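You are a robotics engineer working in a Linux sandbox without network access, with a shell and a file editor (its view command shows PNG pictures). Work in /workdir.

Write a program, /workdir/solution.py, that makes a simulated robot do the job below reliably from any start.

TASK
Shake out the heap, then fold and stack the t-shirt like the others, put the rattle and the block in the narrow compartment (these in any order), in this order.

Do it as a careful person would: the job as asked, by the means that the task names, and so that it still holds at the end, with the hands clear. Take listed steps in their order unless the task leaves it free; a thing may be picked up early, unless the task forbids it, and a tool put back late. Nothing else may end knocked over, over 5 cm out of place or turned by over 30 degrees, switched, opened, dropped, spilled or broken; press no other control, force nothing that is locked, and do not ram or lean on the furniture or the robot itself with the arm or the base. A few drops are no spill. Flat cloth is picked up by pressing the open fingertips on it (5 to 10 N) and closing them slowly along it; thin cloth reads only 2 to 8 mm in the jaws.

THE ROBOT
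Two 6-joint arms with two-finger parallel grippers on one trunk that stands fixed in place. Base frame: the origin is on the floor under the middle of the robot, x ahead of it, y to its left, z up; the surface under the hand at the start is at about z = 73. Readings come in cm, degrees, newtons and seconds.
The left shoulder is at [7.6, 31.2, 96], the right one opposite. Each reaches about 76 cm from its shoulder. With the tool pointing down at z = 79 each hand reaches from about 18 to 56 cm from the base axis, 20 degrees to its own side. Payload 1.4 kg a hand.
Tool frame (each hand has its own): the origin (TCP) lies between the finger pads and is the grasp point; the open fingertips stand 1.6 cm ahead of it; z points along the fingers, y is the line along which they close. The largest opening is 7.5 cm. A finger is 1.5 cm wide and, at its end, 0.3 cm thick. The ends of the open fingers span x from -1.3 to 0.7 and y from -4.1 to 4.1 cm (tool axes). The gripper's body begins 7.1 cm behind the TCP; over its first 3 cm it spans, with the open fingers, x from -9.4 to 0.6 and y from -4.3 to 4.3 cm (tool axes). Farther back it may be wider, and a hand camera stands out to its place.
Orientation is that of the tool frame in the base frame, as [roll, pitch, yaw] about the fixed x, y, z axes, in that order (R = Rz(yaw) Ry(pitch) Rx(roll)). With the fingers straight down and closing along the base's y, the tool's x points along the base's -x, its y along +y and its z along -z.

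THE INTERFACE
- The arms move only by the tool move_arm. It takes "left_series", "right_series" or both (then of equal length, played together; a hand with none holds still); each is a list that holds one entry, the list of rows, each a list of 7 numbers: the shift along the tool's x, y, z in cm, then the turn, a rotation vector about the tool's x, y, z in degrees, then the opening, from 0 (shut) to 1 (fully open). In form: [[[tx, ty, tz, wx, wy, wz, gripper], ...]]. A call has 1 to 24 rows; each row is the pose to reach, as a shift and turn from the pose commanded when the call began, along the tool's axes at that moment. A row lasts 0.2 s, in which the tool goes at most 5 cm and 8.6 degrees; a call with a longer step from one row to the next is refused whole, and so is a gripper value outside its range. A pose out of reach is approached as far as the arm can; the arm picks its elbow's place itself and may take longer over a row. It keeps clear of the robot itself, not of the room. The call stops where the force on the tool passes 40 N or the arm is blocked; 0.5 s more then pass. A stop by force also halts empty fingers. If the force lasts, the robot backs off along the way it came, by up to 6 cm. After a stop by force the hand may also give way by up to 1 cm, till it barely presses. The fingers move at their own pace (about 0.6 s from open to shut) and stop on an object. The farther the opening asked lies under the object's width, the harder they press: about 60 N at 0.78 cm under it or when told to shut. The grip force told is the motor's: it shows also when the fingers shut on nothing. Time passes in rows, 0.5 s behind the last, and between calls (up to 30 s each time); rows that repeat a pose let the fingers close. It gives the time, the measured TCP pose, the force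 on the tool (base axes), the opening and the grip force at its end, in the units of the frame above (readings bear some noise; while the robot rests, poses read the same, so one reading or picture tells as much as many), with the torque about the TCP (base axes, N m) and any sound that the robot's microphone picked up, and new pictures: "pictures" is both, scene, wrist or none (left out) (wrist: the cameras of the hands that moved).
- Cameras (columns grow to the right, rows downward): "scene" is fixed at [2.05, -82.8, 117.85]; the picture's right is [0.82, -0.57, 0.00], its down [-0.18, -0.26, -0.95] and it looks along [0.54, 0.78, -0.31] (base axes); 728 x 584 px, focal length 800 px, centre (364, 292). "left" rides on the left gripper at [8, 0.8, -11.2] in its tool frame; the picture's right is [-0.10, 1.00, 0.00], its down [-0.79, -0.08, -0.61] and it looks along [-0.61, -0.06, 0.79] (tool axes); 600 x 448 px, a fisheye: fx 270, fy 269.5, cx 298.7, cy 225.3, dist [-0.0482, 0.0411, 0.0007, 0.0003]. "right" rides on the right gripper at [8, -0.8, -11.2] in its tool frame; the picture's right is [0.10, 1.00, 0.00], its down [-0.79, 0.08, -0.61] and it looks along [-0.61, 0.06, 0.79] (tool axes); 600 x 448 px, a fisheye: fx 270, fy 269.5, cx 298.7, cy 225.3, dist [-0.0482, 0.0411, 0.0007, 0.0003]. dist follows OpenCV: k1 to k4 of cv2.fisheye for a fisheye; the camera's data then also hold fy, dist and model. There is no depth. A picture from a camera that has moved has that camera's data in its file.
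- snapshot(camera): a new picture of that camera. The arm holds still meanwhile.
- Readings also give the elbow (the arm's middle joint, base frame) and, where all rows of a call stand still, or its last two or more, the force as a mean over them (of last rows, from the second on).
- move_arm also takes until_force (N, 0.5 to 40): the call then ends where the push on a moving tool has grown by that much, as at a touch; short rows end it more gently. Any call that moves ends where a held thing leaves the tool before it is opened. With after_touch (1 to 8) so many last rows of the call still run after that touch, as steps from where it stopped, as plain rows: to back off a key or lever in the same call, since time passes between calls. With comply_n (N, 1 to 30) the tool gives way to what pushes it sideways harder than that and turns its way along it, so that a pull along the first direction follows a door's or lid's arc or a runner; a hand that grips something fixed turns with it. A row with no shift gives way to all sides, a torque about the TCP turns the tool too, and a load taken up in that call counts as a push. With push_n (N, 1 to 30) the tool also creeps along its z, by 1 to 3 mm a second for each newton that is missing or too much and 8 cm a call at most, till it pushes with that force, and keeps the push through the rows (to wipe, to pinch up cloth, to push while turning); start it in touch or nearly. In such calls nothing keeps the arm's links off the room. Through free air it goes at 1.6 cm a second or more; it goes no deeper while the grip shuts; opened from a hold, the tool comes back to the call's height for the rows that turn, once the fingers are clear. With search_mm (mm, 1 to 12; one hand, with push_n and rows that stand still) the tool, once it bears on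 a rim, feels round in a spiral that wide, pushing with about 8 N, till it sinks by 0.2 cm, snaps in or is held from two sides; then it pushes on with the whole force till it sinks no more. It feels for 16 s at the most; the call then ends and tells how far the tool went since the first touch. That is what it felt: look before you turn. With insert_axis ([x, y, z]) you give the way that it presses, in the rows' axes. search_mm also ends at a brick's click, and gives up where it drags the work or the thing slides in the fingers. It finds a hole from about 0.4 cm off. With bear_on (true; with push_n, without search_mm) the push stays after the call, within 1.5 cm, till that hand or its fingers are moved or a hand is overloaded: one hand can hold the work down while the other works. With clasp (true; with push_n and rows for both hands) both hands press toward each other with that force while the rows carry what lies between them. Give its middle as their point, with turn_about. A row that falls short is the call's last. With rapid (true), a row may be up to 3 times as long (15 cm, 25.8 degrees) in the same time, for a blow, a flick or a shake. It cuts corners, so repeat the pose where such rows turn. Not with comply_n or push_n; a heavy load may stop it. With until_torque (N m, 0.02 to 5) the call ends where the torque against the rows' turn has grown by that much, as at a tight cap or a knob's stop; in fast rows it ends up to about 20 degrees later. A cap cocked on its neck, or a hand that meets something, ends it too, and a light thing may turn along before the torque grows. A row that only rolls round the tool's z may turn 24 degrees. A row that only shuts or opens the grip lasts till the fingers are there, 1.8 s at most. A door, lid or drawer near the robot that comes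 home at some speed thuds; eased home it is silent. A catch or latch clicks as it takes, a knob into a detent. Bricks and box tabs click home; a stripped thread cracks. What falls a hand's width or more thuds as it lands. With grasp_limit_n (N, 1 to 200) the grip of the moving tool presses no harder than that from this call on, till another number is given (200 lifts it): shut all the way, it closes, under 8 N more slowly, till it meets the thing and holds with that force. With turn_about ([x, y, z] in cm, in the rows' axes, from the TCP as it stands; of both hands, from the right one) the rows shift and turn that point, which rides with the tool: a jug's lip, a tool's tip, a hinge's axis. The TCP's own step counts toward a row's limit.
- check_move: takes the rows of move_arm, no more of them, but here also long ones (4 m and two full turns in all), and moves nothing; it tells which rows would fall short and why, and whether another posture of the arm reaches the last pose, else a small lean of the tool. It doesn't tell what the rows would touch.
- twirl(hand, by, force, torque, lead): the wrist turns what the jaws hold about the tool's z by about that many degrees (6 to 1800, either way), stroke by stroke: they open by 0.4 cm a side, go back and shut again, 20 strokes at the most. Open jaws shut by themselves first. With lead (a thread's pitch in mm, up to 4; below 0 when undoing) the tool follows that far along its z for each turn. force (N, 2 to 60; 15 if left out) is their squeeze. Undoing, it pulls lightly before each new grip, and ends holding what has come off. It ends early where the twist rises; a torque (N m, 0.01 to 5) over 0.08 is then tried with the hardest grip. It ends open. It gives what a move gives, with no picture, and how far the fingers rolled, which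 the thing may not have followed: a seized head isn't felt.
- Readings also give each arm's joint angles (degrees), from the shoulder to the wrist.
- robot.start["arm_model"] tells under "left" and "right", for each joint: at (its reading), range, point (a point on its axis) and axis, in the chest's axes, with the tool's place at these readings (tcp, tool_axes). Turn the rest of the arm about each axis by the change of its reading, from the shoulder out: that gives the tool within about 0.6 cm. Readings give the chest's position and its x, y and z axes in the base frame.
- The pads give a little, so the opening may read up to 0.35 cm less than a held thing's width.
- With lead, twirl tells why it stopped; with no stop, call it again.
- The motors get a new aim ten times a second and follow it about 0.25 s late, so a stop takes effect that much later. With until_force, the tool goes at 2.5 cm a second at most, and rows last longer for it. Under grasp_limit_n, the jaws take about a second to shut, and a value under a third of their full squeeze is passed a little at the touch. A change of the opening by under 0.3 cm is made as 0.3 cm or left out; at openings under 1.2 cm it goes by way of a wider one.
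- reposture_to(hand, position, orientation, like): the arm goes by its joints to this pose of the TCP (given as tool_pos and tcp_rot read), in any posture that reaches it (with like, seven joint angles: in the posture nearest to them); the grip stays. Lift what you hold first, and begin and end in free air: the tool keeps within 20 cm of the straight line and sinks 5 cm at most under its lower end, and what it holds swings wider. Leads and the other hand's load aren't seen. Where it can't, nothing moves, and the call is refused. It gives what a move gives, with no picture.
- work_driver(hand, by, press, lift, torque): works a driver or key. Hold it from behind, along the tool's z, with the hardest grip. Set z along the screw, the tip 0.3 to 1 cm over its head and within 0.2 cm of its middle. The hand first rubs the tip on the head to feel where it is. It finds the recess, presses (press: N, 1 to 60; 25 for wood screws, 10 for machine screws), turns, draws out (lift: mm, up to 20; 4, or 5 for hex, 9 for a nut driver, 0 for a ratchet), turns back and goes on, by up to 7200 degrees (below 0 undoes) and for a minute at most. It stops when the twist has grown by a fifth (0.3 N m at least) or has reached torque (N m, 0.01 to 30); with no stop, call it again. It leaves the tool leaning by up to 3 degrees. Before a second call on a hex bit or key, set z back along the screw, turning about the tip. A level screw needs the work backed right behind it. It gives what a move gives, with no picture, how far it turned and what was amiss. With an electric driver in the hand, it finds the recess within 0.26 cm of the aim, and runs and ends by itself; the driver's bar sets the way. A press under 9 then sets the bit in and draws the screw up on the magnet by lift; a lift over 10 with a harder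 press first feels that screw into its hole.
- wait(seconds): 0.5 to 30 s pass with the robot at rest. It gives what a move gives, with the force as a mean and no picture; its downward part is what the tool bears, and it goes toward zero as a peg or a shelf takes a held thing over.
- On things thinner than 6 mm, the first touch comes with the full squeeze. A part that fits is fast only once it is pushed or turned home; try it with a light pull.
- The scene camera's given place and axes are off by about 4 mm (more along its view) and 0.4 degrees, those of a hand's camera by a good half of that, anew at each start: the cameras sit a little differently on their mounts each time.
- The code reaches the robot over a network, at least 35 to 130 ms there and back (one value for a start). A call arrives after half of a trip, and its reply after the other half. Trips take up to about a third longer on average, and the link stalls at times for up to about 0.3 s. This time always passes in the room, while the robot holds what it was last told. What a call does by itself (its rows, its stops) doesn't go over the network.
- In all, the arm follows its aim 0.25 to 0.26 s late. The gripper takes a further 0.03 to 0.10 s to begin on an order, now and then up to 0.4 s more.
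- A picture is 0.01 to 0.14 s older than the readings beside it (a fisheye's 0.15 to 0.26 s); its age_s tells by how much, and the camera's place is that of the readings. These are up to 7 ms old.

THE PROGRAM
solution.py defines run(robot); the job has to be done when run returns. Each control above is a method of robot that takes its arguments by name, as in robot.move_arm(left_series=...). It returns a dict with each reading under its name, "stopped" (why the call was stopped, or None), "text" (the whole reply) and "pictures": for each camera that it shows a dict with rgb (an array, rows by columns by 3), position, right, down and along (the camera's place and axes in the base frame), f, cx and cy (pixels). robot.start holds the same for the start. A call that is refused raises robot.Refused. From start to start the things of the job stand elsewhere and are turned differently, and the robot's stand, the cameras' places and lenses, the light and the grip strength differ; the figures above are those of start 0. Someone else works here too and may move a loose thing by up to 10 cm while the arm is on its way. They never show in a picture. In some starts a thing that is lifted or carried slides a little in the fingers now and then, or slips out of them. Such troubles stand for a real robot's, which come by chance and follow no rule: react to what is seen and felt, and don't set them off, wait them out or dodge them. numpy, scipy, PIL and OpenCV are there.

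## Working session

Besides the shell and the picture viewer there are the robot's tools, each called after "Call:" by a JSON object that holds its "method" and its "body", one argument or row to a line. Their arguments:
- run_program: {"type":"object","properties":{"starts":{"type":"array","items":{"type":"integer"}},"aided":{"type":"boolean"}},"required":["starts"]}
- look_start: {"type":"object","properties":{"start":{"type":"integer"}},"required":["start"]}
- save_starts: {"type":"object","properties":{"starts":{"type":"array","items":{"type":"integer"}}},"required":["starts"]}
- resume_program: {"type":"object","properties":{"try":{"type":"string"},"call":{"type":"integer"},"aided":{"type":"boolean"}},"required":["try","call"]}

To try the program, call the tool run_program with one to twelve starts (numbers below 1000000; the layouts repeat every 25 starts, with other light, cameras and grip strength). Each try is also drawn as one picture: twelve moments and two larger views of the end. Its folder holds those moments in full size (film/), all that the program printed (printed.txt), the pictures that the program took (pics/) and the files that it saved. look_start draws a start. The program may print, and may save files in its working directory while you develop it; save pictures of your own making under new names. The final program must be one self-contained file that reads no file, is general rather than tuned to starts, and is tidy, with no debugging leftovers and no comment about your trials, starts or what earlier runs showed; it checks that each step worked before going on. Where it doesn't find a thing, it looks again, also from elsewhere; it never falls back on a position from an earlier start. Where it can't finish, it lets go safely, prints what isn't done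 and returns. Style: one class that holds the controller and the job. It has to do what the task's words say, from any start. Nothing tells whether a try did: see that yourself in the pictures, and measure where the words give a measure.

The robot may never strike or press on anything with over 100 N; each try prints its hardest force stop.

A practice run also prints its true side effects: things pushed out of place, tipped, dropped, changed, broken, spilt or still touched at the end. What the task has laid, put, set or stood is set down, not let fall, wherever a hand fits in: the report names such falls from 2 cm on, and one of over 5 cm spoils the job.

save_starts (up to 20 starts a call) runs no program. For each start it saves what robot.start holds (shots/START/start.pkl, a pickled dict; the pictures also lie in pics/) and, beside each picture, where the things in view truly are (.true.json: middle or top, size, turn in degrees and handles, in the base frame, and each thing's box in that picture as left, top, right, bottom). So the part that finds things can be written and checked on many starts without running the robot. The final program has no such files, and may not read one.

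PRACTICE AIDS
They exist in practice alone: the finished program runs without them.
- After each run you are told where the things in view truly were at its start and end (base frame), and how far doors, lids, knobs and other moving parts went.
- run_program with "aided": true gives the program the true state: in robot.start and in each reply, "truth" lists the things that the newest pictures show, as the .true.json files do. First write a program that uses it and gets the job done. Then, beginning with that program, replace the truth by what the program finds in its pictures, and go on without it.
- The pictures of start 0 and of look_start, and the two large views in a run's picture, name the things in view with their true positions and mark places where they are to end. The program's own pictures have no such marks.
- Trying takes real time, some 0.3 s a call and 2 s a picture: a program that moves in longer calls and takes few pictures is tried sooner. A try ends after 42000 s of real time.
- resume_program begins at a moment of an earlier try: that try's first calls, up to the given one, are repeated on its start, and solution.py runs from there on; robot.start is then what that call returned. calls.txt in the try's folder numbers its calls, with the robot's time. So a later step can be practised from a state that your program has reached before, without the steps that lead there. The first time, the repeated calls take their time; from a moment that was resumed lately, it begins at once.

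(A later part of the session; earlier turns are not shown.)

View /tmp/v.png

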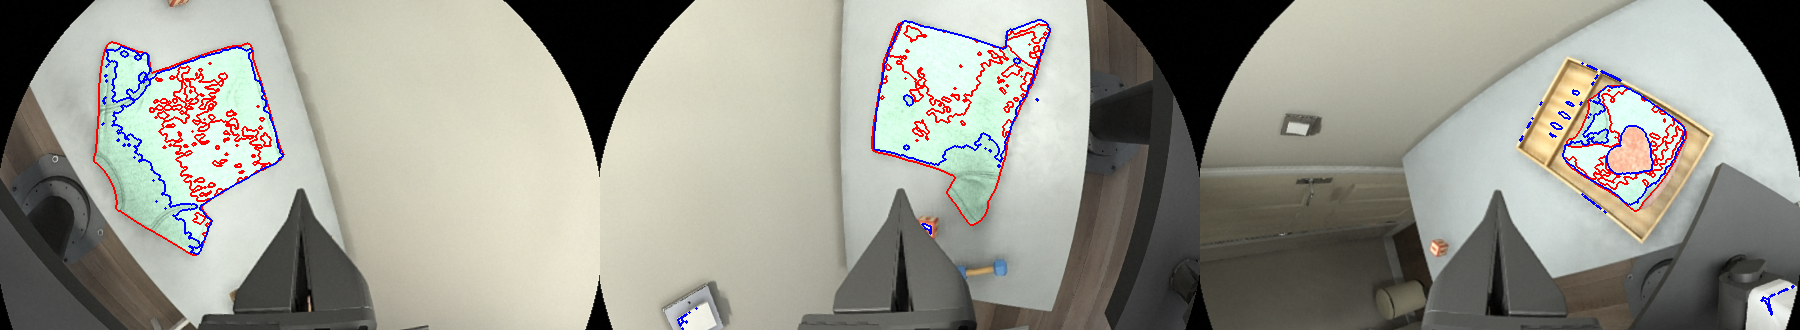

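```bash
cd /workdir/dev; wc -l s/*.py; cat s/p1.py
```

```text
  585 s/p1.py
  265 s/p2.py
  704 s/p3.py
 1554 total
"""Shake out, fold and stack a baby t-shirt, then put a rattle and a block in the tray.

Lengths are in cm and angles in degrees, in the base frame. A hand's pose is the
point between its fingertips together with the rotation matrix of its tool frame.
"""
from contextlib import suppress
from types import SimpleNamespace

import cv2
import numpy as np
from scipy.optimize import least_squares
from scipy.spatial.transform import Rotation

HANDS = ("left", "right")
SIDE = {"left": 1, "right": -1}
OTHER = {"left": "right", "right": "left"}
UP = np.array([0, 0, 1.0])
FAR = 999 * UP
DOWN = np.diag([-1.0, 1.0, -1.0])

# The robot. Points on a hand are given in tool axes, from its fingertips.
ROOT = {hand: np.array([6.0, 30.0 * SIDE[hand], 96.0]) for hand in HANDS}
JOINT_LOW = np.array([-145.0, -85, 5, -85, -84, -115])
JOINT_HIGH = np.array([145.0, 115, 170, 85, 84, 115])
FRICTION = np.array([0.12, 0.29, 0.16, 0.23, 0.2, 0.17])
TCP = np.array([0.3, 0, -1.6])
WRIST = np.array([-4.1, 0, -18.23])
FINGER_BALLS = np.array([[-2, 2.8, -5], [-2, -2.8, -5]])
HAND_BALLS = np.array([*FINGER_BALLS, [-8.1, 2.5, -8.9], [-8.1, -2.5, -8.9], [-4.1, 3.2, -10.6], [-4.1, -3.2, -10.6],
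                       [-4.1, 0, -14.1], [-4.1, 0, -18.6], [8.8, 0, -13.4]])
CAMERA_BALL = len(HAND_BALLS) - 1
BALL_RADII = np.array([1.8, 1.8, 1.3, 1.3, 2.2, 2.2, 3.2, 3.5, 1.5, 3.7, 4.5, 5, 5, 5, 5])
BEAM = (np.array([4.0, 0, 83]), np.eye(3), np.array([12.0, 44, 3]))
BEAM_OUTLINE = (BEAM[0], np.array([1.0, 0, 0]), 2 * BEAM[2])
JAWS = 7.5
NO_ROOM = 450

# The things. Flat sizes are (depth away from the robot, width).
TABLE_Z, RIM_Z, PILE_Z = 73.0, 75.6, 77.4
TABLE_SIZE = np.array([52.0, 120.0])
TRAY_SIZE = np.array([34.5, 25.0])
PILE_SIZE = np.array([19.9, 18.0])
PILE_IN_TRAY, COMPARTMENT_IN_TRAY = -4.9, 12.9
MIDDLE_Z = {"rattle": 74.6, "block": 74.9, "heap": 75.0, "pile": PILE_Z}
TOYS = ("rattle", "block")
TOY_SIZE = {"rattle": np.array([11.4, 3.8, 3.3]), "block": np.array([3.8, 3.8, 3.8])}
TOY_OPENING = {"rattle": 0.55, "block": 0.9}
TOY_IN_COMPARTMENT = {"rattle": 3.9, "block": -6.4}
HALF_SHIRT = np.array([(4.8, 0), (14.6, 0), (14.6, 8), (14.6, 16), (20, 22.8), (23, 29), (13, 35), (4.8, 38.5)])
SHIRT = np.vstack([HALF_SHIRT, HALF_SHIRT[::-1] * [-1, 1]])
STROKES = [SimpleNamespace(start=(-2.8, 10), end=(-5, 39), z=74.05, opens=[(-6, 34.5), (-11, 31)]),
           SimpleNamespace(start=(-2, 15), end=(21, 33.5), z=74.38, opens=[(6, 34.5), (11, 31), (17, 27)]),
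           SimpleNamespace(start=(0, 17), end=(-21, 33.5), z=74.38, opens=[(-16, 26)])]

# The plan view on which pictures are measured.
CELLS_PER_CM = 4
GRID = np.stack(np.meshgrid(np.arange(-40, 120, 1 / CELLS_PER_CM), np.arange(-120, 100, 1 / CELLS_PER_CM),
                            [0], indexing="ij"), -1)[:, :, 0].astype(np.float32)


def unit(v):
    return v / (np.linalg.norm(v, axis=-1, keepdims=True) + 1e-12)


def length(v):
    """Horizontal length."""
    return np.hypot(v[..., 0], v[..., 1])


def azimuth(v):
    return np.degrees(np.arctan2(v[..., 1], v[..., 0]))


def toward(angle):
    """Horizontal unit vector with this azimuth."""
    angle = np.radians(angle)
    return np.stack([np.cos(angle), np.sin(angle), 0 * angle], -1)


def left_of(v):
    return np.cross(UP, v)


def at(point, z):
    """The same point at another height."""
    return point * np.array([1, 1, 0]) + z * UP


def wrap(angle, period=360):
    return (angle + period / 2) % period - period / 2


def turn(axes, *angles):
    """Rotation matrices for turns about fixed axes, one after the other."""
    angles = np.stack(np.broadcast_arrays(*angles), -1)
    turns = Rotation.from_euler(axes, angles.reshape(-1, len(axes)), degrees=True)
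    return turns.as_matrix().reshape(*angles.shape[:-1], 3, 3)


def about(vector):
    return Rotation.from_rotvec(vector, degrees=True).as_matrix()


def rotation_vector(matrix):
    return Rotation.from_matrix(matrix).as_rotvec(degrees=True)


def tool(yaw, lean, spin=0):
    """Fingers down, spun about themselves, then leaning toward the azimuth yaw."""
    return turn("zyz", spin, -np.asarray(lean), yaw) @ DOWN


def combinations(*choices):
    return [axis.ravel() for axis in np.meshgrid(*choices, indexing="ij")]


def spot(frame, right, ahead, z=TABLE_Z):
    """A point given in a flat frame, which is a pair of origin and direction ahead."""
    origin, along = frame
    return at(origin + np.asarray(ahead)[..., None] * along - np.asarray(right)[..., None] * left_of(along), z)


def within(frame, points):
    """How far points lie to the right and ahead in a flat frame."""
    origin, along = frame
    return (origin - points) @ left_of(along), (points - origin) @ along


def ring(middle, radius):
    return middle + radius * toward(np.arange(0, 360, 45))


def corners(middle, along, size):
    """Corners of a flat rectangle, in order round it."""
    return np.array([middle + (along * i * size[0] + left_of(along) * j * size[1]) / 2
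                     for i, j in ((1, 1), (1, -1), (-1, -1), (-1, 1))])


def perimeter(polygon, count):
    """About so many points round a polygon."""
    return np.concatenate(np.linspace(polygon, np.roll(polygon, 1, 0), count // len(polygon), endpoint=False))


def outside(points, middle, along, size):
    """How far points lie outside a flat rectangle; negative inside it."""
    x = np.abs(((points - middle) * along).sum(-1)) - size[0] / 2
    y = np.abs(((points - middle) * left_of(along)).sum(-1)) - size[1] / 2
    return np.hypot(np.maximum(x, 0), np.maximum(y, 0)) + np.minimum(np.maximum(x, y), 0)


def farthest(points, direction, band=0.5):
    """The middle of a shape's outermost end in a direction."""
    direction = unit(direction)
    reach = points @ direction
    middle = points[reach > reach.max() - band].mean(0)
    return middle + direction * (reach.max() - middle @ direction)


def strain(margins):
    """A cost that grows fast as any of the margins, in cm, runs out."""
    return np.exp(-np.array(margins) / 2).sum(0)


def hover(tips, rots):
    """Where a hand waits before a grip, with the thing in its camera's view."""
    return tips - 6 * rots[..., 2] + 4 * UP


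def forward(q):
    """Pose of an ideal arm's hand, from the arm's root."""
    q2, q3, q4 = np.radians(np.cumsum(q[1:4]) - [0, 90, 180])
    out = 2 + 26.4 * np.sin(q2) + 24.5 * np.cos(q3) + 6 * np.sin(q3) - 7.4 * np.sin(q4)
    up = 26.4 * np.cos(q2) - 24.5 * np.sin(q3) + 6 * np.cos(q3) - 7.4 * np.cos(q4)
    rot = turn("yz", np.degrees(q4), q[0]) @ turn("zx", q[5], q[4]) @ DOWN
    return toward(q[0]) * out + UP * up - rot @ WRIST, rot


def inverse(tips, rots):
    """Joint angles of an ideal arm for a stack of poses, and whether the arm is long enough."""
    wrist = tips + rots @ WRIST
    yaw = np.arctan2(wrist[:, 1], wrist[:, 0])
    c, s, m = np.cos(yaw)[:, None], np.sin(yaw)[:, None], rots @ DOWN
    out, side, up = c * m[:, 0] + s * m[:, 1], c * m[:, 1] - s * m[:, 0], m[:, 2]
    pitch = np.arctan2(out[:, 2], up[:, 2])
    roll, spin = np.arcsin(np.clip(-side[:, 2], -1, 1)), np.arctan2(side[:, 0], side[:, 1])
    r, z = length(wrist) - 2 + 7.4 * np.sin(pitch), wrist[:, 2] + 7.4 * np.cos(pitch)
    upper, lower = 26.4, np.hypot(24.5, 6)
    stretch = (r * r + z * z - upper ** 2 - lower ** 2) / (2 * upper * lower)
    bend = np.arccos(np.clip(stretch, -1, 1))
    q2 = np.arctan2(r, z) - np.arctan2(lower * np.sin(bend), upper + lower * np.cos(bend))
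    q3 = bend + np.arctan2(6, 24.5)
    q = np.degrees(np.stack([yaw, q2, q3, wrap(pitch - q2 - q3 + np.pi, 2 * np.pi), roll, spin], 1))
    return q, (np.abs(stretch) < 0.975) & (length(wrist) > 11)


def sag(q):
    """How far the joints give under the arm's weight, which their readings don't show."""
    q = np.radians(q.T)
    return np.array([0 * q[0], 0.7 * np.sin(q[1]), 0 * q[2], np.sin(q[1] + q[2] + q[3]),
                     -0.6 * np.sin(q[4]), 0 * q[5]]).T


def arm_balls(tips, rots, q):
    """Middles of the balls that cover a hand and its forearm, from the arm's root."""
    out, q2 = toward(q[:, 0]), np.radians(q[:, 1:2])
    pitch = np.radians(q[:, 1:4].sum(1, keepdims=True) - 180)
    wrist = tips + rots @ WRIST
    joint = wrist + 7.4 * (np.sin(pitch) * out + np.cos(pitch) * UP)
    motor = wrist + 5.3 * (np.cos(pitch) * out - np.sin(pitch) * UP)
    elbow = (2 + 26.4 * np.sin(q2)) * out + 26.4 * np.cos(q2) * UP
    hand = np.atleast_2d(tips)[:, None] + HAND_BALLS @ rots.transpose(0, 2, 1)
    arm = np.stack([motor, joint, (2 * joint + elbow) / 3, (joint + 2 * elbow) / 3, elbow, 0.6 * elbow], 1)
    return np.concatenate([hand, arm], 1)


def arms_gap(balls, others):
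    """The least gap between two arms' balls."""
    squares = ((balls ** 2).sum(-1)[..., None] + (others ** 2).sum(-1)[..., None, :]
               - 2 * balls @ np.swapaxes(others, -1, -2))
    return (np.sqrt(np.abs(squares)) - BALL_RADII[:, None] - BALL_RADII).min((-2, -1))


def lens(picture, angle):
    """Distance from a picture's centre, in focal lengths, at which a ray at this angle (rad) lands."""
    if "dist" not in picture:
        return np.tan(np.minimum(angle, 1.4))
    return angle * np.polyval([*picture["dist"][::-1], 1], angle * angle)


def to_pixels(picture, rays):
    off = length(rays) + 1e-9
    scale = picture["f"] * lens(picture, np.arctan2(off, rays[..., 2])) / off
    return (rays[..., :2] * scale[..., None] + [picture["cx"], picture["cy"]]).astype(np.float32)


def to_rays(picture, pixels):
    off = (pixels - np.array([picture["cx"], picture["cy"]])) / picture["f"]
    angles = np.linspace(0, 1.4, 200)
    angle = np.interp(length(off), lens(picture, angles), angles)[..., None]
    return np.concatenate([unit(off) * np.sin(angle), np.cos(angle)], -1)


def commonest(values, low, high):
    counts, edges = np.histogram(values, 60, (low, high))
    return edges[np.convolve(counts, np.hanning(9), "same").argmax():][:2].mean()


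def morph(mask, operation, radius):
    disc = cv2.getStructuringElement(cv2.MORPH_ELLIPSE, (2 * radius + 1,) * 2)
    return cv2.morphologyEx(mask.astype(np.uint8), operation, disc) > 0


def outlines(mask):
    """The outlines of a mask's patches, the largest first."""
    found = cv2.findContours(mask.astype(np.uint8), cv2.RETR_EXTERNAL, cv2.CHAIN_APPROX_NONE)[0]
    return [outline[:, 0] for outline in sorted(found, key=cv2.contourArea, reverse=True)]


def filled(shape, patches):
    return cv2.drawContours(np.zeros(shape, np.uint8), patches, -1, 1, -1) > 0


def grown(seeds, mask):
    """The patches of a mask that hold a seed."""
    labels = cv2.connectedComponents(mask.astype(np.uint8))[1]
    return mask & np.isin(labels, labels[seeds & mask])


def centroid(outline):
    """Middle and area of a flat outline."""
    moments = cv2.moments(outline[:, :2].astype(np.float32))
    area = moments["m00"] + 1e-9
    return np.array([moments["m10"] / area, moments["m01"] / area, outline[0, 2]]), area


def fit_rectangle(evidence, size, around, angles):
    """Middle and direction of the rectangle, near a point, across whose edges evidence falls off most."""
    steps = np.arange(-0.85 * max(size), 0.85 * max(size), 1 / CELLS_PER_CM)
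    near = np.hypot(steps, steps[:, None]) < 0.3 * max(size)
    fits = []
    for angle in angles:
        along, across = toward(angle), toward(angle + 90)
        first = (around + steps[0] * (along + across) - GRID[0, 0]) * CELLS_PER_CM
        turned = cv2.warpAffine(evidence.astype(np.float32), np.c_[across, along, first][1::-1],
                                (len(steps),) * 2, flags=cv2.INTER_LINEAR | cv2.WARP_INVERSE_MAP)
        inner, exact, outer = (cv2.boxFilter(turned, -1, [int(side * CELLS_PER_CM) | 1 for side in size[::-1] + more],
                                             normalize=False, borderType=cv2.BORDER_CONSTANT) for more in (-6, 0, 6))
        score = cv2.GaussianBlur(2.05 * exact - inner - outer, (0, 0), 2) * near
        i, j = np.unravel_index(score.argmax(), score.shape)
        fits.append((score[i, j], at(around, 0) + steps[i] * along + steps[j] * across, along))
    return max(fits, key=lambda fit: fit[0])[1:]


class GiftPacker:
    """The controller and the job. A step that finds it has failed raises RuntimeError."""

    def __init__(self, robot):
        self.robot = robot
        self.troubles = RuntimeError, robot.Refused
        self.reading = robot.start
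        self.aim = {hand: self.read_pose(hand) for hand in HANDS}
        self.opening = {hand: min(1.0, self.width(hand) / JAWS) for hand in HANDS}
        self.joint_error = {hand: np.zeros(6) for hand in HANDS}
        self.root = dict(ROOT)
        self.mount = {hand: self.camera_mount(hand) for hand in HANDS}
        self.table = None
        self.tray = None
        self.home = None
        self.heap = None
        self.toys = {}
        self.stacked = False
        self.deviations = turn("zxy", *combinations(range(-90, 91, 15), range(-45, 46, 15), range(-98, 43, 7)))

    # ---- The arms ----

    def read_pose(self, hand):
        rot = turn("xyz", *self.reading[hand + "_tcp_rot"])
        return self.reading[hand + "_tool_pos"] - rot @ TCP, rot

    def width(self, hand):
        return self.reading[hand + "_grip_width"]

    def joints(self, hand, measured=False):
        tip, rot = self.read_pose(hand) if measured else self.aim[hand]
        return inverse(tip - ROOT[hand], rot[None])[0][0]

    def pose(self, hand, q=None):
        """Where a hand truly is at these joint readings (by default, the commanded ones)."""
        q = self.joints(hand) if q is None else q
        tip, rot = forward(q + self.joint_error[hand] + sag(q))
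        return tip + self.root[hand], rot

    def measured(self, hand):
        return self.pose(hand, self.joints(hand, measured=True))[0]

    def room(self, hand, tips, rots):
        """For a stack of true poses: joint readings, the arm's balls, and their clearance."""
        true_q, reached = inverse(tips - self.root[hand], rots)
        q = true_q - self.joint_error[hand] - sag(true_q)
        balls = self.root[hand] + arm_balls(tips - self.root[hand], rots, true_q)
        gap = balls[..., 2] - TABLE_Z - 0.5
        gap[:, CAMERA_BALL] = np.minimum(gap[:, CAMERA_BALL], np.linalg.norm(balls[:, CAMERA_BALL] - ROOT[hand], axis=1) - 11)
        boxes = [(*BEAM, 3.8)]
        if self.table is not None:
            gap = np.minimum(gap, self.from_wall(balls) - 1.0)
        if self.tray is not None:
            axes = turn("z", azimuth(self.tray[1]))
            boxes += [(spot(self.tray, 0, 0), axes, [*TRAY_SIZE / 2, 3.5], 0.7),
                      (spot(self.tray, 0, PILE_IN_TRAY), axes, [*PILE_SIZE / 2, 4.5 + 3.5 * self.stacked], 0.7)]
        boxes += [(middle, turn("z", azimuth(along)), TOY_SIZE[name] / 2, 0.7) for name, (middle, along) in self.toys.items()]
        for middle, axes, half, margin in boxes:
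            beyond = np.maximum(np.abs((balls - middle) @ axes) - half, 0)
            gap = np.minimum(gap, np.linalg.norm(beyond, axis=2) - margin)
        reached &= np.all((q >= JOINT_LOW) & (q <= JOINT_HIGH), 1)
        return q, balls, np.where(reached, (gap - BALL_RADII)[:, len(FINGER_BALLS):].min(1), -99.0)

    def from_wall(self, points):
        return (self.table[0] - points) @ self.table[1] + TABLE_SIZE[0] / 2

    def balls(self, hand):
        tip, rot = self.pose(hand)
        return self.room(hand, tip, rot[None])[1][0]

    def postures(self, hand, poses, others):
        """Joint readings and balls along poses, whose rotations may bend to stay in reach and clear."""
        last, total, trail = self.joints(hand)[None], np.zeros(1), []
        for (tip, rot), other in zip(poses, others):
            heading = turn("z", azimuth(tip - ROOT[hand]))
            rots = heading @ self.deviations @ (heading.T @ rot)
            q, balls, gap = self.room(hand, tip, rots)
            if gap.max() < -1.5:
                raise RuntimeError(f"the {hand} arm has no room at {np.round(tip)}")
            off = 3 - np.einsum("nij,ij->n", rots, rot)
            cost = off + 100 * np.minimum(gap, 0) ** 2 + np.minimum(arms_gap(balls, other) - 4, 0) ** 2 * 5
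            if len(trail) == len(poses) - 1:
                cost += 20 * off + 20 * (off > 1e-6)
            best = np.argsort(cost)[:200]
            moves = total + 4 * (np.radians(q[best, None] - last) ** 2).sum(2)
            trail.append((q[best], balls[best], moves.argmin(1)))
            last, total = q[best], moves.min(1) + cost[best]
        choice, chosen = total.argmin(), []
        for q, balls, before in reversed(trail):
            chosen.insert(0, (q[choice], balls[choice]))
            choice = before[choice]
        return [np.array(column) for column in zip(*chosen)]

    def send(self, rows, **options):
        """Command each hand's list of poses, as they are read. Returns whether all were reached."""
        count = len(next(iter(rows.values())))
        for first in range(0, count, 24):
            series = {}
            for hand, poses in rows.items():
                tip0, rot0 = self.aim[hand]
                series[hand + "_series"] = [[
                    np.r_[rot0.T @ (tip + rot @ TCP - tip0) - TCP, rotation_vector(rot0.T @ rot),
                          self.opening[hand]].tolist() for tip, rot in poses[first:first + 24]]]
            self.reading = self.robot.move_arm(**series, **options)
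            short = {key.split()[0]: str(note) for key, note in self.reading.items() if "out of reach" in key}
            cut = self.reading["stopped"] or any("short by 0.0 cm" not in note for note in short.values())
            for hand, poses in rows.items():
                (tip, rot), read = poses[first:first + 24][-1], self.read_pose(hand)
                kept = read[1] if hand in short else rot
                self.aim[hand] = read if cut else (tip + (rot - kept) @ TCP, kept)
            if self.reading["stopped"]:
                raise RuntimeError(f"a move was stopped: {self.reading['stopped']}")
            if cut:
                return False
        return True

    def drive(self, courses, step, swivel=8.0):
        """Go through joint readings, ahead of the joints' friction, by at most step cm and swivel degrees a row."""
        courses = {hand: np.vstack([self.joints(hand), q]) for hand, q in courses.items()}
        marks = np.arange(len(next(iter(courses.values()))))
        for q in courses.values():
            q[1:-1] += FRICTION * np.tanh(q[2:] - q[1:-1])

        def poses(hand, times):
            between = np.array([np.interp(times, marks, joint) for joint in courses[hand].T]).T
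            heights = np.interp(times, marks, [forward(q)[0][2] for q in courses[hand]])
            return [(ROOT[hand] + at(tip, z), rot) for (tip, rot), z in zip(map(forward, between), heights)]

        times, need = np.linspace(0, marks[-1], 6 * marks[-1] + 1), 1e-6
        for hand in courses:
            tips, rots = map(np.array, zip(*poses(hand, times)))
            swivels = rotation_vector(rots[1:] @ rots[:-1].transpose(0, 2, 1))
            need = np.maximum(need, np.linalg.norm([np.diff(tips, axis=0) / step, swivels / swivel], axis=2).max(0))
        rows = np.r_[0, np.cumsum(need)]
        times = np.interp(np.linspace(0, rows[-1], int(np.ceil(rows[-1])) + 1)[1:], rows, times)
        if not self.send({hand: poses(hand, times) for hand in courses}):
            if swivel < 3:
                raise RuntimeError("an arm could not follow its way")
            nearest = sum(np.abs(q - self.joints(hand)).sum(1) for hand, q in courses.items()).argmin()
            self.drive({hand: q[min(nearest + 1, marks[-1]):] for hand, q in courses.items()}, step * 0.6, swivel * 0.6)

    def trace(self, stations, step=4.5):
        """Move in straight lines through stations, each a dict of the hands' true poses."""
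        last = {hand: self.pose(hand) for hand in stations[0]}
        dense = {hand: [] for hand in last}
        for station in stations:
            changes = {hand: (tip - last[hand][0], rotation_vector(rot @ last[hand][1].T))
                       for hand, (tip, rot) in station.items()}
            count = 1 + int(max(np.linalg.norm([shift / 7, swivel / 25], axis=1).max()
                                for shift, swivel in changes.values()))
            for hand, (shift, swivel) in changes.items():
                dense[hand] += [(self.within_reach(hand, last[hand][0] + shift * t), about(swivel * t) @ last[hand][1])
                                for t in np.arange(1, count + 1) / count]
            last = station
        order = sorted(dense, key=lambda hand: -max(length(tip - ROOT[hand]) for tip, _ in dense[hand]))
        others = [self.balls(OTHER[order[0]]) + FAR * (len(order) - 1)] * len(dense[order[0]])
        courses = {}
        for hand in order + order[:len(order) - 1]:
            courses[hand], others = self.postures(hand, dense[hand], others)
        self.drive(courses, step)

    def within_reach(self, hand, tip, margin=2):
        """The nearest point that the hand gets to, with a margin to the wall."""
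        if self.table is not None:
            tip = tip - self.table[1] * max(0, margin - self.from_wall(tip))
        out = at(tip - self.root[hand], 0)
        return tip - unit(out) * max(0, length(out) - np.interp(tip[2], [74, 90, 105, 115], [72.5, 76, 76, 73.5]))

    def ground(self, point, radius=0):
        """Height of the table, or of the pile if that lies within a radius of the point."""
        if self.tray is None or outside(point, *self.pile(), PILE_SIZE) > radius:
            return TABLE_Z
        return PILE_Z + 3 * self.stacked

    def pile(self):
        return spot(self.tray, 0, PILE_IN_TRAY), self.tray[1]

    def route(self, ends, lead, height):
        """Close stations between joint readings, over what lies between. With a lead, that side's hand goes first."""
        count = 3 * (1 + int((1 + abs(lead)) * max(np.abs(b - a).max() for a, b in ends.values()) / 18))
        stations = [{} for _ in range(count)]
        for hand, (a, b) in ends.items():
            start, end = self.pose(hand, a)[0], self.pose(hand, b)[0]
            clear = min(height, min(start[2], end[2]) + length(end - start))
            times = (1 + abs(lead)) * np.arange(1, count + 1) / count + min(0, lead * SIDE[hand])
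            for station, t in zip(stations, np.clip(times, 0, 1)):
                tip, rot = self.pose(hand, a + (b - a) * t)
                if 0 < t < 1:
                    tip = self.within_reach(hand, at(tip, max(tip[2], clear, self.ground(tip, 12) + 5)), 8)
                station[hand] = tip, rot
        return stations

    def apart(self, station):
        """The gap between the arms at a station; a hand that it doesn't name stays where it is."""
        poses = {hand: station.get(hand) or self.pose(hand) for hand in HANDS}
        return arms_gap(*(self.room(hand, tip, rot[None])[1][0] for hand, (tip, rot) in poses.items()))

    def travel(self, goals, height=91):
        """Go to poses in free air, joint by joint, with the timing that keeps the arms apart."""
        ends = {hand: (self.joints(hand), self.postures(hand, [goal], [self.balls(hand) + FAR])[0][0])
                for hand, goal in goals.items()}
        routes = []
        for lead in (0, 0.5, -0.5, 1, -1) if len(goals) == 2 else (0,):
            stations = self.route(ends, lead, height)
            routes.append((min(map(self.apart, stations)), stations[2::3]))
            if routes[-1][0] > min(8, self.apart({}), self.apart(stations[-1])) - 0.5:
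                break
        self.trace(max(routes, key=lambda route: route[0])[1])
        if any([self.regain(hand) for hand in goals]):
            self.trace([goals])

    def regain(self, hand):
        """If a free hand isn't where it was sent, as may happen after a cut move, count on from where it is."""
        (tip, rot), read = self.aim[hand], self.read_pose(hand)
        astray = np.linalg.norm(read[0] - tip) > 1 or np.linalg.norm(rotation_vector(read[1] @ rot.T)) > 2
        if astray:
            self.aim[hand] = read
        return astray

    def ease(self, hand):
        """Back an arm away from whatever it has come too close to."""
        for _ in range(4):
            q = self.joints(hand) + np.stack(combinations(*[(0, -5, 5)] * 4, [0], [0]), 1)
            tips, rots = map(np.array, zip(*(self.pose(hand, joints) for joints in q)))
            _, balls, gap = self.room(hand, tips, rots)
            score = (np.minimum(arms_gap(balls, self.balls(OTHER[hand])), 7) + np.minimum(gap, 0.5)
                     + np.minimum(tips[:, 2] - tips[0, 2], 0) - 0.05 * np.linalg.norm(tips - tips[0], axis=1))
            if score.argmax() == 0:
                break
            self.drive({hand: q[[score.argmax()]]}, 2.5)

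    def reach(self, goals):
        """Travel to goals, with a hand that has none out of the way."""
        idle = [hand for hand in HANDS
                if hand not in goals and np.linalg.norm(self.pose(hand)[0] - self.rest(hand)[0]) > 5]
        if goals or idle:
            self.travel({**goals, **{hand: self.rest(hand) for hand in idle}})

    @staticmethod
    def rest(hand):
        return ROOT[hand] + 22 * toward(25 * SIDE[hand]) + 7 * UP, tool(25 * SIDE[hand], 20)

    def shift(self, hands, *offsets, step=4.0):
        """Move hands through offsets from where they are, as far as possible without turning them."""
        poses = {hand: self.pose(hand) for hand in hands}
        self.trace([{hand: (tip + offset, rot) for hand, (tip, rot) in poses.items()} for offset in offsets], step)

    def jaws(self, hands, opening):
        self.opening.update({hand: opening for hand in hands})
        self.send({hand: [self.aim[hand]] for hand in hands})

    def settle(self, tips):
        """Make up for the soft joints, so that the fingertips rest where they should."""
        self.trace([{hand: (self.pose(hand)[0] + np.clip(tip - self.measured(hand), -1.2, 1.2), self.pose(hand)[1])
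                     for hand, tip in tips.items()}])

    def crowding(self, hand, points, rots):
        """For each rotation, a cost that rises with a twisted wrist and with lack of room at the points."""
        rooms = [self.room(hand, point, rots) for point in points]
        return 0.1 * np.abs(rooms[0][0][:, 5]) - 100 * np.minimum(np.min([gap for _, _, gap in rooms], 0), 0)

    def choose(self, options):
        """Given each hand's (points, rotations, costs), the best rotations with the arms apart, and their cost."""
        costs, rots, balls = [], [], []
        for hand, (points, candidates, cost) in options.items():
            cost = cost + self.crowding(hand, points, candidates)
            best = np.argsort(cost)[np.unique(np.geomspace(1, max(1, np.sum(cost < 400)), 200).astype(int)) - 1]
            costs.append(cost[best])
            rots.append(candidates[best])
            balls.append([self.room(hand, point[best] if point.ndim > 1 else point, candidates[best])[1] for point in points])
        total = costs[0]
        if len(options) == 2:
            gap = np.min([arms_gap(mine[:, None], other) for mine, other in zip(*balls)], 0)
            total = costs[0][:, None] + costs[1] + 20 * np.maximum(4.5 - gap, 0) ** 2
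        chosen = np.unravel_index(total.argmin(), total.shape)
        return {hand: candidates[i] for hand, candidates, i in zip(options, rots, chosen)}, total.min()

    def bent(self, hand, points, rot, hinge):
        """Options for a hand that holds cloth: near a rotation, turning about the hinge rather than twisting it."""
        heading = turn("z", azimuth(points[0] - ROOT[hand]))
        turns = heading @ self.deviations @ heading.T
        twist = np.degrees(np.arccos(np.clip(turns @ hinge @ hinge, -1, 1)))
        return points, turns @ rot, twist ** 2 / 50 + 0.3 * np.linalg.norm(rotation_vector(turns), axis=1)

    @staticmethod
    def level(point, closing, slack, lean, outward=0 * UP):
        """Options for jaws that close level, about along the azimuth closing, with their middle outward of a point."""
        side, off, leans = combinations((90, -90), range(-slack, slack + 1, 5), range(-30, 43, 4))
        rots = tool(closing + side + off, leans)
        tips = point + rots[:, :, 1] * (rots[:, :, 1] @ outward)[:, None]
        return [tips, tips + 7.3 * UP], rots, 0.5 * np.abs(leans - lean) + 60 * (off / max(slack, 1)) ** 2
```

```bash
cd /workdir/dev; cat s/p2.py
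```

```text
    # ---- Seeing ----

    def camera_mount(self, hand):
        """The place and axes of a hand's camera, in tool axes."""
        picture, (tip, rot) = self.reading["pictures"][hand], self.read_pose(hand)
        return (picture["position"] - tip) @ rot, np.array([picture[key] for key in ("right", "down", "along")]) @ rot

    def camera(self, view):
        (eye, axes), (tip, rot) = self.mount[view.hand], self.pose(view.hand, view.joints)
        return tip + rot @ eye, axes @ rot.T

    def on_plane(self, view, pixels, z):
        eye, axes = self.camera(view)
        rays = to_rays(view.picture, pixels) @ axes
        return eye + rays * (z - eye[2]) / np.minimum(rays[..., 2:], -1e-3)

    def from_above(self, view, z, *masks):
        """Masks of a picture on the plan view, for things at height z."""
        eye, axes = self.camera(view)
        pixels = to_pixels(view.picture, (GRID + np.float32(z * UP - eye)) @ np.float32(axes.T))
        return [cv2.remap(mask.astype(np.float32), pixels, None, cv2.INTER_LINEAR) > 0.5 for mask in masks]

    def unhidden(self, view, pixels):
        """The part of a picture in which neither the hand nor the robot's beam is in the way."""
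        free = np.ones(pixels.shape[:2], np.uint8)
        eye, axes = self.mount[view.hand]
        free[length(pixels - [view.picture["cx"], view.picture["cy"]]) > 290] = 0
        free[296:, 100:500] = 0
        for side in (1, -1):
            finger = np.array([[x, side * (self.width(view.hand) / 2 + y), z]
                               for xs, ys, z in (((-1.2, 1.2), (-0.3, 0.7), 0.3), ((-9.3, 1.1), (-0.3, 3), -8.7))
                               for x in xs for y in ys])
            cv2.fillConvexPoly(free, cv2.convexHull(np.int32(to_pixels(view.picture, (finger - eye) @ axes.T))), 0)
        for z in (80, 83, 86):
            if z < self.camera(view)[0][2]:
                free[outside(self.on_plane(view, pixels, z), *BEAM_OUTLINE) < 1] = 0
        return free > 0

    def interpret(self, hand, picture):
        """Sort a picture's pixels by their colour against that of the table, which is grey."""
        view = SimpleNamespace(hand=hand, picture=picture, joints=self.joints(hand, measured=True))
        pixels = np.dstack(np.indices(picture["rgb"].shape[:2])[::-1])
        ground = self.on_plane(view, pixels, TABLE_Z)
        view.seen = self.unhidden(view, pixels)
        zone = view.seen & (length(ground) < 72 if self.table is None else outside(ground, *self.table, TABLE_SIZE) < 0)
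        zone = zone if zone.sum() > 500 else view.seen
        logs = np.log(cv2.GaussianBlur(picture["rgb"].astype(np.float32), (0, 0), 1.0) + 6)
        light, red, blue = logs[..., 1], logs[..., 0] - logs[..., 1], logs[..., 2] - logs[..., 1]
        green = -0.62 * red - 0.38 * blue
        lit = zone & (light > np.percentile(light[zone], 95) - 0.9) & (logs.min(2) < np.log(250))
        grey = lit & (np.abs(green - commonest(green[lit & (red - blue < 0.3)], -0.12, 0.075)) < 0.02)
        grey = grey & (red - blue < np.percentile((red - blue)[grey], 15) + 0.06) if grey.any() else zone
        view.brightness = np.exp(np.median(light[grey]))
        light, red, blue, green = (channel - np.median(channel[grey]) for channel in (light, red, blue, green))
        bright = view.seen & (light > -1.6)
        view.table = view.seen & (np.abs(red) < 0.06) & (np.abs(blue) < 0.06) & (np.abs(light + 0.15) < 0.5)
        view.warm = red - blue > 0.035
        view.cloth = bright & (green > 0.07) & (red < -0.02) & (blue < 0.1)
        view.blue = bright & (blue - red > 0.45) & (blue > 0.1)
        view.red = bright & (red > 0.3) & (red + blue > 0.05)
        view.reddish = bright & (red > 0.11)
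        view.wood = bright & (red > 0.08) & (blue < -0.17) & ~view.red
        view.pink = bright & (red > 0.11) & (red + blue > 0.03) & (light > -0.6)
        return view

    def look(self, hands):
        """Fresh views from resting hands, taken again while one is badly exposed."""
        for _ in range(3):
            self.send({hand: [self.aim[hand]] for hand in hands}, pictures="wrist")
            views = [self.interpret(hand, self.reading["pictures"][hand]) for hand in hands]
            if all(45 < view.brightness < 215 for view in views):
                break
        return views

    def viewpoint(self, hand, points):
        """The cost and pose of a hand's steepest and closest free view of a polygon."""
        points = perimeter(points, 32)
        picture, (eye, axes) = self.robot.start["pictures"][hand], self.mount[hand]
        middle = (points.max(0) + points.min(0)) / 2
        heading = azimuth(middle - ROOT[hand])
        back, height, roll, spin = combinations(range(-16, 57, 8), range(20, 57, 4), range(-24, 25, 12), range(-120, 121, 15))
        eyes = middle - back[:, None] * toward(heading) + height[:, None] * UP
        rots = turn("z", heading) @ turn("xzy", roll, spin, -np.degrees(np.arctan2(back, height))) @ DOWN @ turn("y", 16)
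        tips = eyes - rots @ eye
        _, balls, gap = self.room(hand, tips, rots)
        blocked = (gap < 1) | (self.from_wall(tips) < 4) | (tips[:, 2] < 88)
        x, y = (to_pixels(picture, (points - eyes[:, None]) @ rots @ axes.T) - [picture["cx"], picture["cy"]]).T
        spare = np.min([y + 220, 285 - np.hypot(x, y), np.clip(1.7 * np.abs(x) - 85, -47, 70) - y], (0, 1))
        cost = (np.maximum(20 - spare, 0) + 30 * np.abs(back) / height + 0.3 * height
                + 0.1 * np.abs(roll) + 0.04 * np.abs(spin) + 1e3 * blocked)
        return cost.min(), (tips[cost.argmin()], rots[cost.argmin()])

    def view_of(self, points, hands=HANDS):
        options = {hand: self.viewpoint(hand, points) for hand in hands}
        hand = min(hands, key=lambda hand: options[hand][0])
        self.opening[hand] = 0.0
        self.reach({hand: options[hand][1]})
        return self.look([hand])[0]

    def survey(self, sweep=0):
        """Views over all that lies before the robot; another sweep looks from other places."""
        views = []
        self.opening = dict.fromkeys(HANDS, 0.0)
        for stop in (((10, 20), (35, 25)), ((-15, 30), (-5, 25)), ((-40, 25), (-35, 5))):
            self.travel({hand: (ROOT[hand] + 23 * toward(heading - 12 * sweep) + (12 - 4 * sweep) * UP,
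                                tool(heading - 12 * sweep, lean, 25 * sweep)) for hand, (heading, lean) in zip(HANDS, stop)})
            views += self.look(HANDS)
        return views

    def patches(self, view, mask, z, ground=None):
        """Outlines, at height z, of the patches that are wholly in view and lie on the given ground."""
        found = []
        for outline in outlines(mask)[:8]:
            patch = filled(mask.shape, [cv2.convexHull(outline)])
            ring = morph(patch, cv2.MORPH_DILATE, 7) & ~morph(patch, cv2.MORPH_DILATE, 3)
            inside = outline.min() > 1 and np.all(outline.max(0) < np.array(mask.shape[::-1]) - 2)
            whole = inside and len(outline) > 12 and view.seen[morph(patch, cv2.MORPH_DILATE, 2)].all()
            if whole and (ground is None or ground[ring].mean() > 0.35):
                found.append(self.on_plane(view, outline, z))
        return [outline for outline in found if self.table is None
                or outside(outline.mean(0), *self.table, TABLE_SIZE) < 2]

    def see_rattle(self, view, ground):
        """Middle and direction of the rattle, whose ends are two blue knobs."""
        knobs = map(centroid, self.patches(view, morph(view.blue, cv2.MORPH_CLOSE, 1), MIDDLE_Z["rattle"], ground))
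        knobs = [middle for middle, area in knobs if 4 < area < 60]
        pairs = [(a, b) for i, a in enumerate(knobs) for b in knobs[:i] if 5.5 < length(a - b) < 11.5]
        return next((((a + b) / 2, unit(a - b)) for a, b in pairs), None)

    def see_block(self, view, ground):
        """Middle and direction of the block: what its outline covers at both its foot and its top."""
        eye, z = self.camera(view)[0], MIDDLE_Z["block"]
        blurred = self.patches(view, morph(grown(view.red, view.reddish), cv2.MORPH_CLOSE, 3), z, view.table)
        for outline in blurred + self.patches(view, morph(view.red, cv2.MORPH_CLOSE, 3), z, ground):
            foot, top = (cv2.convexHull(np.float32(outline + (eye - outline) * rise / (eye[2] - z))[:, :2].copy())
                         for rise in (-1.8, 1.8))
            area, square = cv2.intersectConvexConvex(foot, top)
            if 7 < area < 30:
                _, sides, angle = cv2.minAreaRect(square)
                if max(sides) < 1.7 * min(sides):
                    rays = unit(outline - eye)
                    ray = rays.max(0) + rays.min(0)
                    return eye + ray * (z - eye[2]) / ray[2], toward(angle)
        return None

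    def see_toys(self, view, ground):
        found = {"rattle": self.see_rattle(view, ground), "block": self.see_block(view, ground)}
        return {name: toy for name, toy in found.items() if toy is not None}

    def landmarks(self, view):
        found = {name: toy[0] for name, toy in self.see_toys(view, view.table).items()}
        for name, mask in (("heap", view.cloth), ("pile", view.pink)):
            for middle, area in map(centroid, self.patches(view, morph(mask, cv2.MORPH_OPEN, 1), MIDDLE_Z[name])[:2]):
                if 180 < area < 520:
                    found[name] = middle
        return {name: middle for name, middle in found.items() if length(middle) < 110}

    def calibrate(self, views):
        """Find the joints' offsets that make all views agree on where the things lie."""
        sights = []
        for view in views:
            eye, axes = self.camera(view)
            sights.append({name: (middle, axes @ unit(middle - eye)) for name, middle in self.landmarks(view).items()})
        names = sorted({name for sight in sights for name in sight})
        guesses = [np.median([sight[name][0] for sight in sights if name in sight], 0) for name in names]
        usual = np.array([0.0, 45, 75, 60, 0, 0])
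        spread = np.r_[[0.5, 0.7, 0.9, 2.7, 1.2, 2.0, 0.35, 0.3, 0.25] * 2, [20] * 2 * len(names)]

        def misfit(scaled):
            x = scaled * spread
            for hand, errors in zip(HANDS, (x[:9], x[9:18])):
                self.joint_error[hand] = errors[:6]
                self.root[hand] = ROOT[hand] + errors[6:] + forward(usual)[0] - forward(usual + errors[:6] + sag(usual))[0]
            places = {name: guess + np.r_[shift, 0] for name, guess, shift in zip(names, guesses, x[18:].reshape(-1, 2))}
            misses = [scaled]
            for view, sight in zip(views, sights):
                eye, axes = self.camera(view)
                for name, (_, ray) in sight.items():
                    miss = np.degrees(axes @ unit(places[name] - eye) - ray) / (0.25 if name in TOYS else 0.5)
                    misses.append(miss / (1 + miss @ miss / 9) ** 0.4)
            return np.concatenate(misses)

        misfit(least_squares(misfit, np.zeros(len(spread)), ftol=1e-4, max_nfev=40).x)
        return dict(zip(names, guesses))

    def see_table(self, views, around):
        """Middle of the table and the direction of the wall behind it."""
        top = seen = 0
        for view in views:
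            masks = self.from_above(view, TABLE_Z, view.table & ~view.warm | view.cloth | view.blue, view.seen)
            top, seen = top + masks[0], seen + masks[1]
        evidence = (2 * top - seen) / np.maximum(seen, 1.5)
        rough = azimuth(fit_rectangle(evidence, TABLE_SIZE, around, range(-84, 85, 4))[1])
        return fit_rectangle(evidence, TABLE_SIZE, around, rough + np.arange(-3, 3.1, 0.5))

    def see_tray(self, views):
        """Middle of the tray and the direction of its narrow compartment, or None."""
        evidence = wood = pile = 0
        for view in views:
            body = morph(view.wood | view.pink | view.red, cv2.MORPH_OPEN, 1)
            foot, bare_foot = self.from_above(view, TABLE_Z, body, view.table)
            top, bare_top, wooden, soft = self.from_above(view, RIM_Z, body, view.table, view.wood, view.pink | view.cloth)
            evidence = evidence + 1.0 * (foot & top) - 1.0 * (bare_foot | bare_top)
            wood, pile = wood | wooden, pile | soft
        solid = morph((evidence > 0) & (outside(GRID, *self.table, TABLE_SIZE) < -0.5), cv2.MORPH_CLOSE, 3)
        body = filled(solid.shape, [cv2.convexHull(outline) for outline in outlines(solid)[:1]])
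        wood, pile = GRID[body & (wood > 0)], GRID[body & (pile > 0)]
        if min(len(wood), len(pile)) < 40 * CELLS_PER_CM ** 2:
            return None
        evidence = np.where(body & (evidence >= 0), 1.0, -1.0 * (evidence < 0) * ~morph(body, cv2.MORPH_ERODE, 8))
        rough = azimuth(wood.mean(0) - pile.mean(0))
        rough = azimuth(fit_rectangle(evidence, TRAY_SIZE, GRID[body].mean(0), rough + np.arange(-60, 61, 5))[1])
        return fit_rectangle(evidence, TRAY_SIZE, GRID[body].mean(0), rough + np.arange(-4, 4.1, 0.5))

    def see_cloth(self, area, z):
        """The points of the plan view that the shirt covers, taking its edges to lie at height z."""
        for _ in range(3):
            view = self.view_of(area)
            mask, seen = self.from_above(view, z, view.cloth, view.seen)
            parts = outlines(morph(mask & (outside(GRID, *self.table, TABLE_SIZE) < 2), cv2.MORPH_OPEN, 1))
            mask = filled(mask.shape, [part for part in parts if cv2.contourArea(part) > 0.15 * cv2.contourArea(parts[0])])
            found = mask.sum() > 120 * CELLS_PER_CM ** 2
            if found and seen[morph(mask, cv2.MORPH_DILATE, 1)].all():
                break
            area = 1.25 * (area - area.mean(0)) + at((GRID[mask] if found else area).mean(0), z)
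        if not found:
            raise RuntimeError("the shirt is not in view")
        return GRID[mask].astype(float)

    def see_pile(self, view):
        """Middle and direction of the pile's top shirt."""
        expected = self.pile()
        pink, seen = self.from_above(view, PILE_Z, view.pink, view.seen)
        evidence = (2.0 * pink - seen) * (outside(GRID, *expected, PILE_SIZE) < 6)
        if np.count_nonzero(evidence > 0) < 150 * CELLS_PER_CM ** 2:
            return expected
        return fit_rectangle(evidence, PILE_SIZE - 1, expected[0], azimuth(expected[1]) + np.arange(-8, 9, 2))

    def note_toys(self, views):
        """Remember where the toys lie on the table, each from the steepest view of it."""
        sights = [(length(toy[0] - self.camera(view)[0]), name, toy)
                  for view in views for name, toy in self.see_toys(view, view.table).items()]
        self.toys.update({name: toy for _, name, toy in sorted(sights, key=lambda sight: -sight[0])})

    def take_stock(self):
        """Calibrate the arms and find the table, the heap, the tray and the toys."""
        views = []
        for sweep in (0, 1, -1):
            views += self.survey(sweep)
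            things = self.calibrate(views)
            if "heap" in things:
                self.table = self.see_table(views, things["heap"])
                self.tray = self.see_tray(views)
                self.note_toys(views)
            if self.tray is not None and len(self.toys) == len(TOYS):
                break
        if self.tray is None:
            raise RuntimeError("the heap or the tray was not found")
        views.append(self.view_of(corners(*self.tray, TRAY_SIZE + 6) + RIM_Z * UP, ["right"]))
        views += [self.view_of(ring(things["heap"], 16), [hand]) for hand in HANDS[::-1]]
        self.heap = self.calibrate(views).get("heap", things["heap"])
        self.table = self.see_table(views, self.heap)
        self.home = self.tray = self.see_tray(views) or self.tray
        self.note_toys(views)
```

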